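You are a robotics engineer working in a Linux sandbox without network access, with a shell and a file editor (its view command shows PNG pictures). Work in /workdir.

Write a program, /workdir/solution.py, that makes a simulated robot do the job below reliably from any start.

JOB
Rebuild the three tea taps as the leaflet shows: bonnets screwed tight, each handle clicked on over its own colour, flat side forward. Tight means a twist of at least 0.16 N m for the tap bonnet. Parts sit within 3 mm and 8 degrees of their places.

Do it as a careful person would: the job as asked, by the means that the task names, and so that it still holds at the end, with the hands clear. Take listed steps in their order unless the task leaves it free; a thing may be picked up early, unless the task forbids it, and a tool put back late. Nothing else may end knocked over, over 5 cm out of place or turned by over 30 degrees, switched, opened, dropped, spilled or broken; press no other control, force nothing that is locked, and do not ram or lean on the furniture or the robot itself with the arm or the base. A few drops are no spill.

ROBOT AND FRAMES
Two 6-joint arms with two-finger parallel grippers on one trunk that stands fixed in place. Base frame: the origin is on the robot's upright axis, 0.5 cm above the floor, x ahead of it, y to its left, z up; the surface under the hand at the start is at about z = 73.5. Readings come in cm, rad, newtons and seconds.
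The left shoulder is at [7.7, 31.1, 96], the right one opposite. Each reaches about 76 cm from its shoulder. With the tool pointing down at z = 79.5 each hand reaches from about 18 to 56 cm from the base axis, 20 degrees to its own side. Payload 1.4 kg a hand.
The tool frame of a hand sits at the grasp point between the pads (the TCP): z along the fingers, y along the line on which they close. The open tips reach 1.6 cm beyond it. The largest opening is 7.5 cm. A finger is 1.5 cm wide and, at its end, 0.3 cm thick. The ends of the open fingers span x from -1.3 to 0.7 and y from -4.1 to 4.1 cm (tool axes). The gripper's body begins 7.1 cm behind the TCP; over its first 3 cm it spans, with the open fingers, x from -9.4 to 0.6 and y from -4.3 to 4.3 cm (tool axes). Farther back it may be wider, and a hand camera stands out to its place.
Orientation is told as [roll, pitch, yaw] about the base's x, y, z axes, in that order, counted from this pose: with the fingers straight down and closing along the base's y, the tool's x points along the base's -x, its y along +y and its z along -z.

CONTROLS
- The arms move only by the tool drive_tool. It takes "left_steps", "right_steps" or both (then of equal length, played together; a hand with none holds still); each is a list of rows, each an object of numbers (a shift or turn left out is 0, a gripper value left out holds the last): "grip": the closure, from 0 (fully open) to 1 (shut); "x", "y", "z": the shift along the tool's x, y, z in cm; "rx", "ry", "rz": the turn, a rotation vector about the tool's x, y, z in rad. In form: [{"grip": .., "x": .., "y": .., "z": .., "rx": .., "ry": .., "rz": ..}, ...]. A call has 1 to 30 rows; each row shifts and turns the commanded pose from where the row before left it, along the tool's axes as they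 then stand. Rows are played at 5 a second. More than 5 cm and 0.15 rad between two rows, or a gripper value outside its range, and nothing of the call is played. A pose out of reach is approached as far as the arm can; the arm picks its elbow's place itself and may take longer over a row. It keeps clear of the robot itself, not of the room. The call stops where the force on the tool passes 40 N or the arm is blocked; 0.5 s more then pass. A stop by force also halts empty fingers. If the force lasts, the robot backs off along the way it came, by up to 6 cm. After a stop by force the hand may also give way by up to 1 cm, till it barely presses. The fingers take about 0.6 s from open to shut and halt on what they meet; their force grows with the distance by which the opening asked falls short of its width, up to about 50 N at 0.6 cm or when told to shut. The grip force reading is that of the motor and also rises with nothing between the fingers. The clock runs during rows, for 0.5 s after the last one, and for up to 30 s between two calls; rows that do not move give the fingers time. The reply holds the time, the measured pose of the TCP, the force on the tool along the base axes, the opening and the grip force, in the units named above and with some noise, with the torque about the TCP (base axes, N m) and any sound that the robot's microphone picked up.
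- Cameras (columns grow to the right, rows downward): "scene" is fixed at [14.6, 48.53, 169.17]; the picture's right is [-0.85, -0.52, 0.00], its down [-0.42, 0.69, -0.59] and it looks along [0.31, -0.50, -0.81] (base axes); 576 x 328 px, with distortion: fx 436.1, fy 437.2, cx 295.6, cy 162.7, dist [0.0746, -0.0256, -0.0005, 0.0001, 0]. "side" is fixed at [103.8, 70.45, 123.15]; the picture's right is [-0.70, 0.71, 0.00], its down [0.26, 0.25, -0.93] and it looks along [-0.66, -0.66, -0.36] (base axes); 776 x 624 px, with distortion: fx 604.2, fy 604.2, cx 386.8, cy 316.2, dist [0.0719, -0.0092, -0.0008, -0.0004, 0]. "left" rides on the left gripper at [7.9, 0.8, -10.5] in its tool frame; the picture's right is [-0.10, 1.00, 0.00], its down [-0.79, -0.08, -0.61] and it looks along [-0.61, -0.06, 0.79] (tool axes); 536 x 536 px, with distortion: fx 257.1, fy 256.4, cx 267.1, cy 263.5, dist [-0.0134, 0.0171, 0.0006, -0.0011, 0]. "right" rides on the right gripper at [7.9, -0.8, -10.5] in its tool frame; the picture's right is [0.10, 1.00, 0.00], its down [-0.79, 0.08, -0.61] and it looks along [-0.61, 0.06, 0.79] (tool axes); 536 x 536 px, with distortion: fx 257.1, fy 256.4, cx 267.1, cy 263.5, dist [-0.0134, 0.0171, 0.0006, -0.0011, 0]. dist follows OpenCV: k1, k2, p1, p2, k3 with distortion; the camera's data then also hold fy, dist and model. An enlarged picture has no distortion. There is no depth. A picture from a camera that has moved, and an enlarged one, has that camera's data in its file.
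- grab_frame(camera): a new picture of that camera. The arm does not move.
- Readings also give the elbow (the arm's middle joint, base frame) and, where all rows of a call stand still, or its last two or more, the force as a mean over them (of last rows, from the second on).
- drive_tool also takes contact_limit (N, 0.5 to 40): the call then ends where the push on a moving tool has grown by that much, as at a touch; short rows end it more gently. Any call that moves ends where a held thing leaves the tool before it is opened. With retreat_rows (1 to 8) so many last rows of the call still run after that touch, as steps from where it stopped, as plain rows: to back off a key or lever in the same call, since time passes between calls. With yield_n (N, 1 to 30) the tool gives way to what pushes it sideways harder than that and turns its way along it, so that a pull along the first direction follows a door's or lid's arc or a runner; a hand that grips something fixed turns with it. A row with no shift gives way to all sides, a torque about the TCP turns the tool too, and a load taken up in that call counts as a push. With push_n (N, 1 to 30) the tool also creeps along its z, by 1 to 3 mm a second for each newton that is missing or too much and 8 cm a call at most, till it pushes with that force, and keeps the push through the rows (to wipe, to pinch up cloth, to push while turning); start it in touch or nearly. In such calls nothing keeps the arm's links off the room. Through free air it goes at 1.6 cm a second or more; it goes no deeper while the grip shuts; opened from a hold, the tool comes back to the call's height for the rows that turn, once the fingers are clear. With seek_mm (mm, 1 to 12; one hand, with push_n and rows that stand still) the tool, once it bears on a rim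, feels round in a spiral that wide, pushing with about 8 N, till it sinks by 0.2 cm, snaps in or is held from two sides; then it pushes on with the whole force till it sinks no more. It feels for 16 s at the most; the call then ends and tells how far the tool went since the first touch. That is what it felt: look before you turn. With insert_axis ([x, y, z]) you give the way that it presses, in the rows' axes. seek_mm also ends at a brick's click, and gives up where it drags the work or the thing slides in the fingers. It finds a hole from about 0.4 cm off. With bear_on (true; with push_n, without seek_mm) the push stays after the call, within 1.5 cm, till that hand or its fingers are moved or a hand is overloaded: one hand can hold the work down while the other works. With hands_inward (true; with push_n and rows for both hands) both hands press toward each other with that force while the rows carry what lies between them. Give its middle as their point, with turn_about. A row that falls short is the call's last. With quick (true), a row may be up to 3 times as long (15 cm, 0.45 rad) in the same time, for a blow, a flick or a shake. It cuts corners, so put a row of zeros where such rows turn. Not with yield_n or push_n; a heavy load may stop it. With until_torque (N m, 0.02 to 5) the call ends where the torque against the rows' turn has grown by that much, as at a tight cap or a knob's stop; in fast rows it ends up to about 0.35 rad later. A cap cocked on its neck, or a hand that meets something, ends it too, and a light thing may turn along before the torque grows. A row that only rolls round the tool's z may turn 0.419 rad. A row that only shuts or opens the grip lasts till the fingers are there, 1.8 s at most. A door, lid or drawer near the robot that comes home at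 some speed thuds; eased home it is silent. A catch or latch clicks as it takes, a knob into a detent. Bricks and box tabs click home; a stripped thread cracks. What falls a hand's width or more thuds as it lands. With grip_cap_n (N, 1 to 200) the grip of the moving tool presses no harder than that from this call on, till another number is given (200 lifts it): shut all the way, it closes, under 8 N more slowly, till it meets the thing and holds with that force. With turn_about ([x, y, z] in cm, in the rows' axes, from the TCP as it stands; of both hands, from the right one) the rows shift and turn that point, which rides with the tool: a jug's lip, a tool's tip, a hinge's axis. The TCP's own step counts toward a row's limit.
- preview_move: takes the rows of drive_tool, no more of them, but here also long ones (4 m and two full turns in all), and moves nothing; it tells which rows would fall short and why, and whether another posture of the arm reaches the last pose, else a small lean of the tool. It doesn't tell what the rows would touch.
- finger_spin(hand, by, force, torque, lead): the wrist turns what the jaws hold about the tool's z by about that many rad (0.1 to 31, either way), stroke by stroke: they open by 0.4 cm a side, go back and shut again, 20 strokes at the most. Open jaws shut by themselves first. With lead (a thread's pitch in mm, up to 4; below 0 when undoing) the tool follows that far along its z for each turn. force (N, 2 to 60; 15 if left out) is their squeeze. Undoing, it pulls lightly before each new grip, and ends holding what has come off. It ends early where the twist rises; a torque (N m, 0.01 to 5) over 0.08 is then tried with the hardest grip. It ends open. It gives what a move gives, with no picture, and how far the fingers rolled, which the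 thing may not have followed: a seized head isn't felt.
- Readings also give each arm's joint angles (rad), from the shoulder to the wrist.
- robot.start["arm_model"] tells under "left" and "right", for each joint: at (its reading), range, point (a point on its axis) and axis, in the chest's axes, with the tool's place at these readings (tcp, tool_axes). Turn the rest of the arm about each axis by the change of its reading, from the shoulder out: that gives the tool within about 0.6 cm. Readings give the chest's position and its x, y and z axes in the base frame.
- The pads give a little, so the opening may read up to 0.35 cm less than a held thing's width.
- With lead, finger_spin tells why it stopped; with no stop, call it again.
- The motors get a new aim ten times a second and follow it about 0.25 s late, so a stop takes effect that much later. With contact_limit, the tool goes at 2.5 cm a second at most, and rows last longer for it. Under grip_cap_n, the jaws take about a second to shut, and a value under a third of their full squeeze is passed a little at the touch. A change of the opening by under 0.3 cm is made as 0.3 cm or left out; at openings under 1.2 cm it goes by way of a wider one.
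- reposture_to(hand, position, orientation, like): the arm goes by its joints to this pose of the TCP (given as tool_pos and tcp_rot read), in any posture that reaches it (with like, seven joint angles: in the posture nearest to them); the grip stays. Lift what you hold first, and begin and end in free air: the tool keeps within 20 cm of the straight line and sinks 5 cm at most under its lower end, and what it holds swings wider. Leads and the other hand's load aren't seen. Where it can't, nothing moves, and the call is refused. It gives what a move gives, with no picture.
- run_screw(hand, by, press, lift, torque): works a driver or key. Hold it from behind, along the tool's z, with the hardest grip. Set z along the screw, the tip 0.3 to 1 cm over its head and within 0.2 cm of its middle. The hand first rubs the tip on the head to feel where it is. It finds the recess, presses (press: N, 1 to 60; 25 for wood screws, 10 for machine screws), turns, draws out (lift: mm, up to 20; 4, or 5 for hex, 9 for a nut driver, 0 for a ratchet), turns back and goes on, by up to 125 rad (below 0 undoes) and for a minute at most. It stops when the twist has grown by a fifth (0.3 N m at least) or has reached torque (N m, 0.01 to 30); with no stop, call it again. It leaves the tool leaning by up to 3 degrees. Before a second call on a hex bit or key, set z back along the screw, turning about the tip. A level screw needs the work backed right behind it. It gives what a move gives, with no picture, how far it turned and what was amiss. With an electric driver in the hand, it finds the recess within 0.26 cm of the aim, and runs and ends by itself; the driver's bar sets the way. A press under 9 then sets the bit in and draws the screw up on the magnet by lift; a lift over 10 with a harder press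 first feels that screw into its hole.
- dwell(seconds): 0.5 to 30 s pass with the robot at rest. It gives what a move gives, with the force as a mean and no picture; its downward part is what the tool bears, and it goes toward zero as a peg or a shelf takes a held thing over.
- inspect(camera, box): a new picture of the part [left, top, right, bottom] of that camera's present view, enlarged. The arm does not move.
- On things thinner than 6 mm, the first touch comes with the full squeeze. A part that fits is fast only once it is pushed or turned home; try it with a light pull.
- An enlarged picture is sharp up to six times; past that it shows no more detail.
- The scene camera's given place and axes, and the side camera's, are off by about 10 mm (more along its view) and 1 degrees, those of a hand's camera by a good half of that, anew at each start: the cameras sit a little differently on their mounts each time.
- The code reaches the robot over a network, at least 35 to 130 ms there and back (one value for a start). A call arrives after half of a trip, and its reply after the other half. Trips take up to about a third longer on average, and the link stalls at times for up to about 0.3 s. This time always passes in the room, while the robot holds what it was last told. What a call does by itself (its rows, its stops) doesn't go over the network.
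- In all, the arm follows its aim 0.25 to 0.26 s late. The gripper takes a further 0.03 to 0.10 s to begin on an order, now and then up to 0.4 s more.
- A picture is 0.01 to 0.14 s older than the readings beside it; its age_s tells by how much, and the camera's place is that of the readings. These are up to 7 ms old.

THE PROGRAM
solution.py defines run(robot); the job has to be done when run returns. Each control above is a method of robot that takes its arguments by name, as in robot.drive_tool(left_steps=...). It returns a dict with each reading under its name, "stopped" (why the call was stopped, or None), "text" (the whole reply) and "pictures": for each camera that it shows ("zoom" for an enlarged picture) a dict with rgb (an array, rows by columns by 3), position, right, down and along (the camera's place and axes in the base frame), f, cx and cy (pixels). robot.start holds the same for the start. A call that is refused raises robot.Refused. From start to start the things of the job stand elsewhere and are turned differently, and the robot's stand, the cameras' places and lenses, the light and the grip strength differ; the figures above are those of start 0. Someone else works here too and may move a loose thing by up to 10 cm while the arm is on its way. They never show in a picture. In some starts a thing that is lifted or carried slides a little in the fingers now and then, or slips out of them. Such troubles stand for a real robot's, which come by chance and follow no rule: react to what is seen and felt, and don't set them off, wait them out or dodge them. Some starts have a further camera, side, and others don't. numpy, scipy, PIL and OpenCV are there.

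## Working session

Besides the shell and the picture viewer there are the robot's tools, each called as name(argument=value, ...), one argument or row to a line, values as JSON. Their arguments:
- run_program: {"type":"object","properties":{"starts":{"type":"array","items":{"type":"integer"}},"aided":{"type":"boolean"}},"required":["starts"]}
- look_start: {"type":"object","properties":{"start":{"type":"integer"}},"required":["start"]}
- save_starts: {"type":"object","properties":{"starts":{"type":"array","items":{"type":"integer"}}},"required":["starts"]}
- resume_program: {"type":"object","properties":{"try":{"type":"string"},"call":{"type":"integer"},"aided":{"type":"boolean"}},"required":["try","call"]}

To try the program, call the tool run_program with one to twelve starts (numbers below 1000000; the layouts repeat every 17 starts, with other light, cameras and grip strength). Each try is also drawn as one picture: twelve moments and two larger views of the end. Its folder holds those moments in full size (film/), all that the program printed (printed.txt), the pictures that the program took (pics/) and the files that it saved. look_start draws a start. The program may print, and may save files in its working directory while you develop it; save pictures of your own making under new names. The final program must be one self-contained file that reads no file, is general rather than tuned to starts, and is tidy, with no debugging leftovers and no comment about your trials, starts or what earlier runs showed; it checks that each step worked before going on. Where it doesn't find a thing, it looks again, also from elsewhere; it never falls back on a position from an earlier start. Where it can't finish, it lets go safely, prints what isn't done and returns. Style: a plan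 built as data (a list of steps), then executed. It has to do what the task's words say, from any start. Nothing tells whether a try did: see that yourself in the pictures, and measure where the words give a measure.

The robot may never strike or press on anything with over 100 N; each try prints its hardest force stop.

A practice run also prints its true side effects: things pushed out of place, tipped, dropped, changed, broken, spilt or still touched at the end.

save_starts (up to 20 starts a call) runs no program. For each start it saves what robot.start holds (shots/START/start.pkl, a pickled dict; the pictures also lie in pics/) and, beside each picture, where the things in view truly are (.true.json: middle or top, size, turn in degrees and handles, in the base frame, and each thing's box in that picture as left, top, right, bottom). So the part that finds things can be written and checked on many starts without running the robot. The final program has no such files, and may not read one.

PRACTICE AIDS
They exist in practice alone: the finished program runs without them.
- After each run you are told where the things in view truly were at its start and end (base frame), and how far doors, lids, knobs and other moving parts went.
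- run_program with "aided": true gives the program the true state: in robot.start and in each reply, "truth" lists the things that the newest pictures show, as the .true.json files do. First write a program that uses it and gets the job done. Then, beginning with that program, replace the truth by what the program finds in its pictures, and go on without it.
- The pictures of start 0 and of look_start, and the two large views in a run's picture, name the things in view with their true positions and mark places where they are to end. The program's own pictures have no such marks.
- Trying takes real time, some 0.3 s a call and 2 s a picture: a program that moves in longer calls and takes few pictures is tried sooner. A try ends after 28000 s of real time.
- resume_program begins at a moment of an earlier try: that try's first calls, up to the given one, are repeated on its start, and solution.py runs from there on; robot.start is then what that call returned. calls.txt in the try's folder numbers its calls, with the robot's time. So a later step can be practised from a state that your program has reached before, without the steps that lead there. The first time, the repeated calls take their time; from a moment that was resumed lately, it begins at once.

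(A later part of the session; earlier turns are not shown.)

```bash
cd /workdir && wc -l dev/m*.py && cat dev/m5_arm.py
```

```text
   91 dev/m1_geom.py
  228 dev/m2_shape.py
  158 dev/m3_things.py
  179 dev/m4_vision.py
  189 dev/m5_arm.py
  207 dev/m6_hand.py
  359 dev/m7_work.py
  107 dev/m8_stray.py
  250 dev/m9_job.py
 1768 total
from m4_vision import *  #dev

# ---------------------------------------------------------------- moving an arm

JOINTS = [0, 1, 3, 4, 5, 6]
ROW_GRAIN = np.repeat([0.01, 0.01 * DEG], 3)
FRICTION_LAG = np.array([3, 15, 7, 7, 5, 4]) * 1e-3
BACKLASH = np.array([2.7, 0, 0, 0, 1, 0]) * 1e-3
STIFFNESS = np.array([80, 80, 80, 10, 10, 10]) * 100.0
LEAST_ROOM = np.array([0.05, 0.05, 0.3, 0.06, 0.15, 0.06])
EASY_ROOM = np.array([0.3, 0.3, 1.15, 0.3, 0.6, 0.3])
TURNING_COST = np.array([0.3, 0, 0, 0, 0.2, 0.08])


class Trouble(Exception):
    """A step did not work."""


def tool_rotation(yaw, tilt):
    """Fingers down, then tilted so that they point outward along yaw; they close level."""
    return turn(UP * yaw) @ turn((0, -tilt, 0)) @ TOOL_DOWN


class Chain:
    """An arm's kinematics. Joint angles and poses may come in stacks."""

    def __init__(self, start, side):
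        model = start["arm_model"][side]
        chest = pose(start["chest position"], Rotation.from_matrix(np.transpose(start["chest axes"])).as_matrix())
        self.home, self.range = np.array(model["at"])[JOINTS], np.array(model["range"])[JOINTS].T
        self.ahead = self.home * (0, 1, 1, 1, 1, 0)
        self.points = carry(chest, model["point"])[JOINTS]
        self.axes = unit(np.array(model["axis"])[JOINTS]) @ chest[:3, :3].T
        self.tool = chest @ pose(model["tcp"], Rotation.from_matrix(np.transpose(model["tool_axes"])).as_matrix())

    def forward(self, angles):
        """The tool's pose and the Jacobian."""
        moved, points, axes = np.broadcast_to(np.eye(4), angles.shape[:-1] + (4, 4)), [], []
        for point, axis, angle in zip(self.points, self.axes, np.moveaxis(angles - self.home, -1, 0)):
            points.append(moved[..., :3, :3] @ point + moved[..., :3, 3])
            axes.append(moved[..., :3, :3] @ axis)
            screw = np.zeros((4, 4))
            screw[:3, :3], screw[:3, 3] = np.cross(np.eye(3), axis), np.cross(point, axis)
            angle = angle[..., None, None]
            moved = moved @ (np.eye(4) + np.sin(angle) * screw + (1 - np.cos(angle)) * (screw @ screw))
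        tool, points, axes = moved @ self.tool, np.stack(points, -1), np.stack(axes, -1)
        return tool, np.concatenate([np.cross(axes, tool[..., :3, 3:] - points, axis=-2), axes], -2)

    def solve(self, goals, seed=None):
        """Joint angles for poses, and how far (cm) they miss. Without a seed they keep off the joints' ends."""
        low, high = self.range + np.outer((1, -1), LEAST_ROOM) * (seed is None)
        seed = self.ahead if seed is None else seed
        angles, weight = np.broadcast_to(seed, goals.shape[:-2] + (6,)), np.repeat([1.0, 20.0], 3)
        for _ in range(30):
            tool, jacobian = self.forward(angles)
            swing = turn_vector(goals[..., :3, :3] @ np.swapaxes(tool[..., :3, :3], -1, -2))
            error = np.concatenate([(goals - tool)[..., :3, 3], swing], -1) * weight
            if abs(error).max() < 1e-3:
                break
            pull = np.swapaxes(jacobian, -1, -2) * weight
            wish = pull @ error[..., None]
            pull = pull * np.where(wish < 0, (angles > low)[..., None], (angles < high)[..., None])
            step = np.linalg.solve(pull @ np.swapaxes(pull, -1, -2) + 0.5 * np.eye(6), pull @ error[..., None])[..., 0]
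            angles = np.clip(angles + step / np.maximum(1, abs(step).max(-1, keepdims=True) / 0.3), low, high)
        return angles, norm(error, axis=-1)

    def strain(self, goals, slack):
        """How near poses bring the joints to their ends and the elbow to stretching; inf out of reach by slack (cm)."""
        angles, miss = self.solve(goals)
        room = np.minimum(angles - self.range[0], self.range[1] - angles)
        strain = np.maximum(1 - room / EASY_ROOM, 0) ** 2 + TURNING_COST * (angles - self.ahead) ** 2
        return np.where(miss < slack, strain.sum(-1) + miss, np.inf)


class Arm:
    """Moves an arm whose joints lag and sag, and whose hand is turned against its readings by skew."""

    def __init__(self, robot, side):
        self.robot, self.side, self.chain = robot, side, Chain(robot.start, side)
        self.skew, self.sag, self.angles = np.eye(4), np.zeros(6), self.chain.home
        self.take(robot.start)
        self.aim, self.adrift = self.read, False

    def take(self, reply):
        own = {key.split("_", 1)[1]: value for key, value in reply.items() if key.startswith(self.side + "_")}
        self.read = pose(own["tool_pos"], Rotation.from_euler("xyz", own["tcp_rot"]).as_matrix() @ TOOL_DOWN)
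        motors = self.chain.solve(self.read, np.array(own["joint angles"])[JOINTS])[0]
        self.angles = np.clip(self.angles, motors - BACKLASH, motors + BACKLASH)
        self.posture = self.chain.forward(self.angles)[0]
        self.force, self.torque = np.array(own["ft_force"]), np.array(own["ft_torque"])
        self.opening, self.stopped = own["grip_width"], bool(reply.get("stopped"))
        note_move(self, reply)  #dev

    @property
    def tool(self):
        return self.posture @ self.skew

    def play(self, aims, opening=None, **options):
        """Leads the commanded pose through the aims, in rows of whole hundredths of a centimetre and a degree."""
        rows = []
        for aim in aims:
            twist = to_twist(inv(self.aim) @ aim)
            for left in range(int(max(norm(twist[:3]) / 4.9, norm(twist[3:]) / 0.145)) + 1, 0, -1):
                row = np.round(to_twist(inv(self.aim) @ aim) / left / ROW_GRAIN) * ROW_GRAIN
                rows.append(dict(zip(("x", "y", "z", "rx", "ry", "rz"), row.tolist())))
                self.aim = self.aim @ from_twist(row)
        if opening is not None:
            rows[0]["grip"] = float(np.clip(1 - opening / FULL_OPENING, 0, 1))
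        for first in range(0, len(rows), 30):
            reply = self.robot.drive_tool(**{self.side + "_steps": rows[first:first + 30]}, **options)
            self.take(reply)
            if any(key.startswith(self.side + " hand out of reach") for key in reply):
                self.regain_aim()
                raise Trouble(f"the {self.side} arm does not reach that far")
            if self.stopped:
                self.aim, self.adrift = self.read, True
                break

    def regain_aim(self):
        """The commanded pose drifts, and a stop leaves it unknown. Going by the joints to where the tool is sets it anew."""
        here = self.chain.forward(self.chain.solve(self.read)[0])[0]
        rotation = Rotation.from_matrix(here[:3, :3] @ TOOL_DOWN)
        with contextlib.suppress(self.robot.Refused):
            self.take(self.robot.reposture_to(hand=self.side, position=here[:3, 3].tolist(),
                                              orientation=rotation.as_euler("xyz").tolist(),
                                              like=np.insert(self.angles, 2, 0).tolist()))
            self.aim, self.adrift = here, self.stopped
            say('   REGAIN', len(LOG) - 1, to_twist(inv(here) @ self.read) * [1, 1, 1, 57, 57, 57], self.opening)  #dev
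        if self.aim is not here: say('   REFUSED regain')  #dev

    def follow(self, poses, push=0.0, learn=0.0, **options):
        """Takes the tool through poses, ahead by what friction holds back and by what it takes to push down
        (N). The share learn of the miss that remains is put down to sag."""
        before, trend, aims = self.angles, 0, []
        for angles in self.chain.solve(np.array(poses) @ inv(self.skew))[0]:
            trend = np.clip(trend + (angles - before) / 0.0025, -2, 2)
            load = -push * self.chain.forward(angles)[1][2] / STIFFNESS
            aims.append(self.chain.forward(angles + (FRICTION_LAG + BACKLASH) * np.tanh(trend) + self.sag + load)[0])
            before = angles
        self.play(aims, **options)
        if not self.stopped:
            self.sag = np.clip(self.sag + learn * np.clip(before - self.angles, -0.01, 0.01), -0.02, 0.02)

    def relax(self):
        self.follow([self.tool])

    def grip(self, opening, squeeze=15):
        """Moves the fingers and waits till they rest."""
        self.play([self.aim], opening, grip_cap_n=squeeze)
        for _ in range(6):
            before = self.opening
            if abs(before - opening) < 0.15:
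                break
            self.take(self.robot.dwell(seconds=0.5))
            if abs(self.opening - before) < 0.03:
                break

    def line(self, start, goal, step):
        shift, swing = (goal - start)[:3, 3], turn_vector(goal[:3, :3] @ start[:3, :3].T)
        count = int(max(norm(shift) / step, norm(swing) / 0.12)) + 1
        return [pose(start[:3, 3] + share * shift, turn(share * swing) @ start[:3, :3])
                for share in np.arange(1, count + 1) / count]

    def arc(self, start, goal):
        """The way between two poses on which all joints turn evenly."""
        first, last = self.chain.solve(np.array([start, goal]) @ inv(self.skew))[0]
        count = int(norm((last - first) / (0.06, 0.07, 0.08, 0.12, 0.12, 0.13))) + 2
        return list(self.chain.forward(np.linspace(first, last, count)[1:])[0] @ self.skew)

    def nod(self, start, rise):
        """The pose that lies higher by rise if the shoulder alone turns. No other joint's friction shows on that way."""
        angles = self.chain.solve(start @ inv(self.skew))[0]
        return self.chain.forward(angles + np.eye(6)[1] * rise / self.chain.forward(angles)[1][2, 1])[0] @ self.skew

    def go(self, goal, step=3.0, **options):
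        self.follow(self.line(self.tool, goal, step), **options)

    def misses(self, goal, point):
        """How far (cm) this point of the tool frame is from where goal puts it; height and turn count less."""
        shift = carry(goal, point) - carry(self.tool, point)
        return max(norm(shift * (1, 1, 0.5)), 4 * norm(to_twist(inv(goal) @ self.tool)[3:]))

    def settle(self, goal, point, within):
        """Closes in on a pose. Gives the miss that is left."""
        for _ in range(7):
            if self.misses(goal, point) < within:
                break
            self.go(goal, step=1.0, learn=0.2)
        return self.misses(goal, point)
```

```bash
cd /workdir && cat dev/m7_work.py
```

```text
from m6_hand import *  #dev

# ---------------------------------------------------------------- handling parts

TILTS = np.arange(-177, 180, 5) * DEG
SPINS = np.arange(-180, 180, 10) * DEG
FEELING = ((0, 0), (0, 0), (-0.13, 0), (0.13, 0), (0, 0.13), (0, -0.13), (-0.27, 0), (0.27, 0))
STROKE = 90 * DEG
TIGHT_READING = 0.34
HARDEST_PUSH = 30


@functools.cache
def grips_on(kind):
    """Poses of the tool in a part's frame, in a table. Its rows: by the part's sides at each tilt, then by its
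    ends. Its columns: turned about the part's axis."""
    holds = [(kind.hold if abs(tilt) < 135 * DEG else kind.size[2] / 2, tool_rotation(0, tilt)) for tilt in TILTS]
    holds += [(min(kind.size[2] / 2, 0.7 * kind.hold), turn((side * np.pi / 2, 0, 0))) for side in (1, -1)]
    return np.array([[flat_pose(0, 0, z, spin) @ pose(-rotation @ PAD, rotation) for spin in SPINS]
                     for z, rotation in holds])


def in_tap(tap, z, yaw=0.0):
    return flat_pose(0, TAPS[tap], z, yaw)


def cheapest(costs):
    return np.unravel_index(costs.argmin(), costs.shape)


class Hand(SeeingArm):
    """Takes, fits, screws and presses parts."""

    def take(self, reply):
        super().take(reply)
        for sound in re.findall("snap|pop", str(reply.get("heard"))) if self.held else ():
            self.held.fast = sound == "snap" and self.held.name == "handle"

    def play(self, aims, opening=None, **options):
        super().play(aims, opening, **options)
        if self.held and opening is None:
            if self.stopped:
                self.take(self.robot.dwell(seconds=1))
            if self.opening < 0.7 * self.held.width(inv(self.held.at)) - 0.15:
                self.lose(self.held, "slipped out of the fingers")

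    def mark_lost(self, part):
        """Notes that a part is lost, and where in the stand's frame it was last."""
        part.on, part.at, part.tap = None, inv(self.places["stand"]) @ self.where(part), None

    def lose(self, part, how):
        self.mark_lost(part)
        raise Trouble(f"the {part.name} {how}")

    def grip_costs(self, part, at):
        """How awkward each grip is on a part at this pose. A handle is taken by its flats, edges or ends."""
        grips = grips_on(part.kind)
        usable = abs(grips[..., :3, 1]).max(-1) > (0.999 if part.name == "handle" else 0)
        costs = np.full(usable.shape, np.inf)
        if not self.held:
            costs[usable] = self.costs(part, at, grips[usable], least_gap=-0.35)
        return costs

    def rise_under(self, part, tap):
        """How far a stem's seat is raised by a plug that stands proud in the tap."""
        return sum(plug.rise for plug in self.parts if (part.name, plug.name, plug.tap) == ("stem", "plug", tap) and plug.proud)

    def tap_costs(self, part, tap, grips):
        """A table, by grip and the part's yaw, of how awkward it is to put a part in a tap."""
        height = part.kind.lowest + self.rise_under(part, tap) + 0.15 * (part is self.held)
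        seats = self.places["stand"] @ [in_tap(tap, height, yaw) for yaw in SPINS]
        askew = 0.5 * wrap(SPINS, np.pi) ** 2 if part.name == "handle" else 0
        return self.costs(part, seats, grips[..., None, :, :], straight=part.kind.clear + 0.5 - part.kind.lowest) + askew

    def must_see(self, name):
        """Looks at the stand or a board; if need be from farther back, and then returns."""
        if not self.look(name):
            here = inv(self.places[name]) @ self.tool
            x, y, z = self.tool[:3, 3]
            self.travel(pose((max(x - 9, 32), y, z + 4), tool_rotation(wrap(yaw_of(self.tool)) / 2, 15 * DEG)))
            if not (self.look(name) or self.find(name, self.picture())):
                raise Trouble(f"the {name} is not in sight")
            self.travel(self.places[name] @ here)

    def servo(self, name, goal, point=PAD, within=0.1):
        """Takes the tool to a pose given in the frame of the stand or a board, and checks by looking."""
        for _ in range(3):
            self.settle(self.places[name] @ goal, point, within)
            self.look(name)
            say('   servo miss', carry(self.places[name] @ goal, point) - carry(self.tool, point))  #dev
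            if self.misses(self.places[name] @ goal, point) < 1.4 * within:
                break

    def lower(self, goal, force):
        """Sinks to goal in short steps. Where it sticks, it aims lower, and only then pushes ever harder, up to
        force (N): in free air a push would throw the tool aside. It stops where it skids. Gives the last push."""
        lead = push = 0
        for _ in range(50):
            left = (self.tool - goal)[2, 3]
            if left < 0.08 or push > force:
                break
            self.follow([raised(goal, max(left - 0.3, 0) - lead)], push=push)
            say('      lower', len(LOG) - 1, push, carry(self.tool, PAD) - carry(goal, PAD), self.force, self.opening, lead)  #dev
            if left - (self.tool - goal)[2, 3] > 0.1:
                lead, push = 0, max(push - 1, 0)
            elif norm((carry(self.tool, PAD) - carry(goal, PAD))[:2]) > 0.5:
                break
            elif push or lead > 0.3:
                lead, push = 0, push + 2
            else:
                lead += 0.2
        return push

    def bear(self, goal, push):
        """Pushes down with this force, at the height where the tool is, over goal."""
        self.follow([raised(goal, (self.tool - goal)[2, 3])], push=push)
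        say('      push', len(LOG) - 1, push, carry(self.tool, PAD) - carry(goal, PAD), self.force, self.opening)  #dev

    def see_resting(self, part):
        """Measures a part that lies loose, or in its tap, where it may have sunk or tipped."""
        if not part.tap:
            doubt = ((0.5, 0.5, 0.3), 0.08) if part.stray else ((0.15, 0.15, 0.03), (0.005, 0.005, 0.05))
            nearby = [pose(turn(UP * way)[0]) @ part.at for way in SPINS[::6]]
            return self.examine(part, spread(*doubt, pose(part.middle, part.at[:3, :3].T)), nearby * part.stray)
        sunk = [in_tap(part.tap, z, yaw_of(part.at)) for z in np.arange(part.kind.seat, part.kind.entered + 0.5, 0.55)]
        tipped = [in_tap(part.tap, min(part.kind.entered, 9.3) + lean / 2) @ pose(rotation=turn(lean * turn(UP * way)[0]))
                  for lean, step in ((0.2, 4), (0.45, 3), (0.7, 2), (0.95, 2)) for way in SPINS[::step]
                  if part.name not in ("handle", "spring")]
        return self.examine(part, spread((0.05, 0.05, 0.3), (0.03, 0.03, 0.15)), sunk + tipped)

    def see_tap(self, tap):
        """Measures the parts that show in a tap, from the top down."""
        inside = [part for part in reversed(self.parts) if part.tap == tap]
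        self.look("stand")
        for part in inside:
            if part.fast and part.name != "handle":
                break
            if not (self.see_resting(part) or self.held):
                self.mark_lost(part)
            if part.tap: say('   NOW', part.at[:3, 3] - (0, TAPS[tap], 0), int(lean_of(part.at) / DEG), int(yaw_of(part.at) / DEG))  #dev
            if part.tap and part.name != "spring":
                break
        if not all(part.tap for part in inside):
            raise Trouble(f"a part did not stay in the {tap} tap")

    def see_held(self):
        """Measures the held part, which may have swung or slid between the pads."""
        part = self.held
        doubt = spread(0.05, (0.015, 0.06, 0.015), inv(part.at) @ pose(PAD)) * (1 + 8 * part.stray) + spread((0, 0, 0.2), 0)
        swung = [about(PAD, turn((0, swing, 0))) @ part.at for swing in (-0.44, -0.22, 0.22, 0.44)]
        return self.examine(part, doubt, [*swung, inv(self.tool) @ raised(self.where(part), -0.7)])

    def come_over(self, part, grip):
        """Brings the open fingers to just above a part and measures where it is."""
        top = corners_of(placed(part.shape, part.at))[:, 2].max() - carry(part.at @ grip, PAD)[2] + 0.8
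        for _ in range(2):
            self.travel(raised(self.where(part) @ grip, top + 3), part.gape(grip))
            (self.look if part.stray else self.must_see)(part.on)
            if self.misses(raised(self.where(part) @ grip, top + 3), PAD) < 2.5:
                break
        self.servo(part.on, raised(part.at @ grip, top + 0.7), within=0.2)
        if not self.see_resting(part):
            self.lose(part, "is not where it was")
        if self.misses(raised(self.where(part) @ grip, top + 0.7), PAD) > 1.4:
            raise Trouble(f"the {part.name} needs another grip")

    def close_on(self, part, grip):
        """Brings the fingers down round a part and shuts them."""
        self.settle(raised(self.where(part) @ grip, (self.tool - self.where(part) @ grip)[2, 3]), PAD, 0.35)
        self.go(raised(self.where(part) @ grip, 0.1), step=0.6, learn=0.3)
        if part.stray:
            self.settle(self.where(part) @ grip, PAD, 0.14)
        else:
            self.servo(part.on, part.at @ grip)
        self.relax()
        self.grip(0, part.kind.squeeze)
        say('   closed', len(LOG) - 1, self.opening, carry(self.tool, PAD) - carry(self.where(part) @ grip, PAD))  #dev
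        if abs(self.opening - part.width(grip)) > 0.45:
            self.grip(part.gape(grip))
            raise Trouble(f"the fingers missed the {part.name}")

    def take_hold(self, part, grip):
        self.come_over(part, grip)
        self.close_on(part, grip)
        part.on, part.at = self.side, inv(self.tool) @ self.where(part)
        part.at[1, 3] -= carry(part.at @ grip, PAD)[1]

    def pick(self, part, grip):
        self.take_hold(part, grip)
        part.tap, part.fast = None, False
        self.go(raised(self.tool, 3), step=0.5)

    def let_go(self, ground, tap=None):
        """Opens the fingers and lifts them clear of the part."""
        part = self.held
        at = inv(self.places[ground]) @ self.where(part)
        self.grip(part.gape(inv(part.at)))
        part.on, part.at, part.tap, part.stray = ground, at, tap, not tap
        self.go(raised(self.tool, 3.5), step=0.7, learn=0.3)

    def leave_in(self, tap):
        self.look("stand")
        self.let_go("stand", tap)
        self.see_tap(tap)

    def insert(self, tap):
        """Lowers the held part lightly into a tap or over its stem, feeling round if it does not go.
        Gives the pose in the stand's frame at which it would be seated."""
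        part, kind, rise = self.held, self.held.kind, self.rise_under(self.held, tap)
        spin = self.tap_costs(part, tap, inv(part.at)).argmin()

        def goal(z):
            return in_tap(tap, z + rise, SPINS[spin]) @ inv(part.at)

        def check_grip():
            self.see_held()
            if np.isinf(self.tap_costs(part, tap, inv(part.at))[spin]):
                raise Trouble(f"the {part.name} has moved in the fingers")

        self.travel(self.places["stand"] @ goal(kind.clear + 3))
        self.must_see("stand")
        check_grip()
        for ahead, aside in FEELING:
            nudge = pose(turn(UP * yaw_of(goal(0))) @ (ahead, aside, 0))
            self.servo("stand", nudge @ goal(kind.clear + 0.45), part.at[:3, 3])
            check_grip()
            stand = self.places["stand"] @ nudge
            if self.settle(self.nod(stand @ goal(kind.clear), 0.35), part.at[:3, 3], 0.1) < 0.25:
                self.follow([self.nod(self.tool, (stand @ goal(kind.clear - 0.3) - self.tool)[2, 3])])
                say('      dip', len(LOG) - 1, 0, carry(self.tool, PAD) - carry(stand @ goal(kind.entered - 0.4), PAD), self.force)  #dev
                self.lower(stand @ goal(kind.entered - 0.4), kind.push)
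            say('   LOWERED', ahead, aside, (self.tool - stand @ goal(0))[2, 3] + rise)  #dev
            self.see_held()
            at = inv(stand) @ self.where(part)
            if part.would_sit(tap, raised(at, -rise)):
                return pose(nudge[:3, 3] / 2) @ in_tap(tap, kind.seat, SPINS[spin])
            self.go(raised(self.tool, kind.clear + rise + 0.45 - at[2, 3]), step=0.5)
            if self.adrift:
                break
        self.go(raised(self.tool, 2.5), step=0.5)
        self.see_tap(tap)
        raise Trouble(f"the {part.name} does not go into the {tap} tap")

    def sway(self, stem):
        """How far (cm) the tip of a stem is pushed off the axis of its tap."""
        upright, tip = self.places["stand"] @ in_tap(stem.tap, stem.kind.seat), 4 * UP
        view = self.picture(carry(upright, [tip, -tip / 3]))
        neck = placed(tap_shape(stem.tap), pose(-UP * stem.kind.seat))
        upright = locate(neck, upright, spread(0.08, 0.003), self.sight(view, "stand"), 6).pose
        seen = locate(stem.shape, upright, spread(0.02, 0.04), self.sight(view, stem), 12).pose
        note_fit(self.parts.index(stem), Fit(seen, 1, 0))  #dev
        shift, ray = carry(seen, tip) - carry(upright, tip), unit(carry(seen, tip) - self.camera[:3, 3])
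        unseen = np.clip(1 + ray[2] / 0.4, 0, 0.8)
        say('      SWAY', len(LOG) - 1, shift @ turn(UP * yaw_of(self.tool)), unseen, true_near(stem, seen))  #dev
        return (shift - unseen * (shift @ ray) * ray) * (1, 1, 0)

    def ease_down(self, seat, stem):
        """Sets the held spring square on the stem's flange and clear of its shaft: if either rocks, both may jump."""
        spring = self.held
        self.look("stand")
        for slack in np.linspace(1, 1.8, 24):
            goal = self.places["stand"] @ seat @ inv(spring.at)
            self.go(raised(goal, 0.4))
            self.go(goal, learn=0.25)
            say('      ease', carry(self.tool, PAD) - carry(goal, PAD), lean_of(self.where(spring)) / DEG)  #dev
            miss = norm((self.where(spring) - goal @ spring.at)[:3, 3])
            if miss < 0.12 * slack and lean_of(self.where(spring)) < 0.45 * slack * DEG:
                self.see_held()
                sway = self.sway(stem)
                if norm(sway) < 0.1 * slack and lean_of(self.where(spring)) < 3 * slack * DEG:
                    return
                seat = pose(-0.3 * sway @ self.places["stand"][:3, :3]) @ seat
        raise Trouble("the spring does not settle on its stem")

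    def press_home(self, plug):
        """Pushes a plug down with the held stem, at last somewhat harder than that took, and notes how far it went."""
        seat = self.insert(plug.tap)
        goal = self.places["stand"] @ seat @ inv(self.held.at)
        push = self.lower(goal, HARDEST_PUSH)
        for more in (4, 7, 9):
            self.bear(goal, min(push + more, HARDEST_PUSH))
        self.bear(goal, 3)
        self.look("stand")
        lowest = inv(self.places["stand"]) @ self.tool
        self.go(raised(self.tool, 5), step=0.5)
        self.see_held()
        plug.at = in_tap(plug.tap, (lowest @ self.held.at)[2, 3] - plug.kind.size[2])
        say('   PRESSED', plug.at[2, 3])  #dev

    def screw_stroke(self, part, readings):
        """Turns the gripped bonnet clockwise, in short steps once the torque rises. Adds to the readings of the
        torque (N m) about its axis and tells whether it has come tight."""
        axis, first, turned = carry(self.places["stand"], (0, TAPS[part.tap], 0)), self.tool, 0.0
        while turned < STROKE - 0.01:
            angles = turned + np.linspace(0, min((5 if max(readings[-3:]) > 0.15 else 15) * DEG, STROKE - turned), 4)[1:]
            start, turned = raised(first, (self.tool - first)[2, 3]), angles[-1]
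            poses = [about(axis, turn(-UP * angle)) @ start for angle in angles]
            self.follow(poses, push=3)
            readings.append((self.torque + np.cross(self.tool[:3, 3] - axis, self.force) / 100)[2])
            say('      tw', len(LOG) - 1, turned / DEG, 'lag', wrap(yaw_of(self.tool) - yaw_of(poses[-1])) / DEG, 'tz', readings[-1], carry(self.tool, PAD) - carry(poses[-1], PAD), self.force, self.opening)  #dev
            if readings[-2] > TIGHT_READING - 0.1 and readings[-1] > TIGHT_READING:
                return True
            if self.stopped or self.misses(poses[-1], PAD) > 0.7:
                break
        return False

    def screw(self, part, grip):
        """Screws a bonnet down, stroke by stroke. Tells whether it has come tight."""
        readings = [0.0]
        self.come_over(part, grip)
        for _ in range(14):
            part.at = in_tap(part.tap, part.at[2, 3])
            say('   STROKE', part.at[2, 3])  #dev
            self.close_on(part, grip)
            first = self.tool
            tight = self.screw_stroke(part, readings)
            self.relax()
            self.grip(part.gape(grip) + 0.4)
            if tight or self.adrift:
                break
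            back = np.linspace(wrap(yaw_of(self.tool) - yaw_of(first)), 0, 14)
            self.follow([self.where(part) @ flat_pose(0, 0, 0.2, angle) @ grip for angle in back])
            self.examine(part, spread((0.05, 0.05, 0.3), 0.03))
        self.go(raised(self.tool, 3.5), step=0.7)
        return tight

    def click_on(self, part, grip):
        """Turns a handle on its stem till its flat side is forward, and presses till it clicks."""
        self.take_hold(part, grip)
        for _ in range(4):
            self.look("stand")
            at = inv(self.places["stand"]) @ self.where(part)
            askew = wrap(yaw_of(at), np.pi)
            goal = self.places["stand"] @ in_tap(part.tap, at[2, 3], yaw_of(at) - askew) @ inv(part.at)
            say('   askew', askew / DEG, lean_of(at) / DEG, at[:3, 3])  #dev
            if abs(askew) < 2 * DEG and lean_of(at) < 2 * DEG:
                break
            left = np.linspace(askew, 0, 2 + int(abs(askew) / (4 * DEG)))[1:]
            self.follow([about((goal @ part.at)[:3, 3], turn(UP * angle)) @ goal for angle in left], push=1)
        for push in range(6, HARDEST_PUSH + 1, 2):
            if part.fast or (goal - self.tool)[2, 3] > 0.9:
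                break
            self.bear(goal, push)
        self.bear(goal, 3)
        self.relax()
        self.let_go("stand", part.tap)
        part.at = in_tap(part.tap, part.kind.seat, yaw_of(part.at))
        self.see_tap(part.tap)

    def back_off(self):
        """Frees the hand after a step that did not work."""
        self.relax()
        if not self.held:
            self.grip(min(self.opening + 1, FULL_OPENING))
        self.go(raised(self.tool, np.clip(TABLE_HEIGHT + 24 - self.tool[2, 3], 0, 5)), step=0.7)

    def park(self):
        if self.tool[0, 3] > 28 or self.tool[1, 3] * self.outward < 35 or self.tool[2, 3] < 94:
            self.stand_at(26, 38, 97, 0, 10)
```

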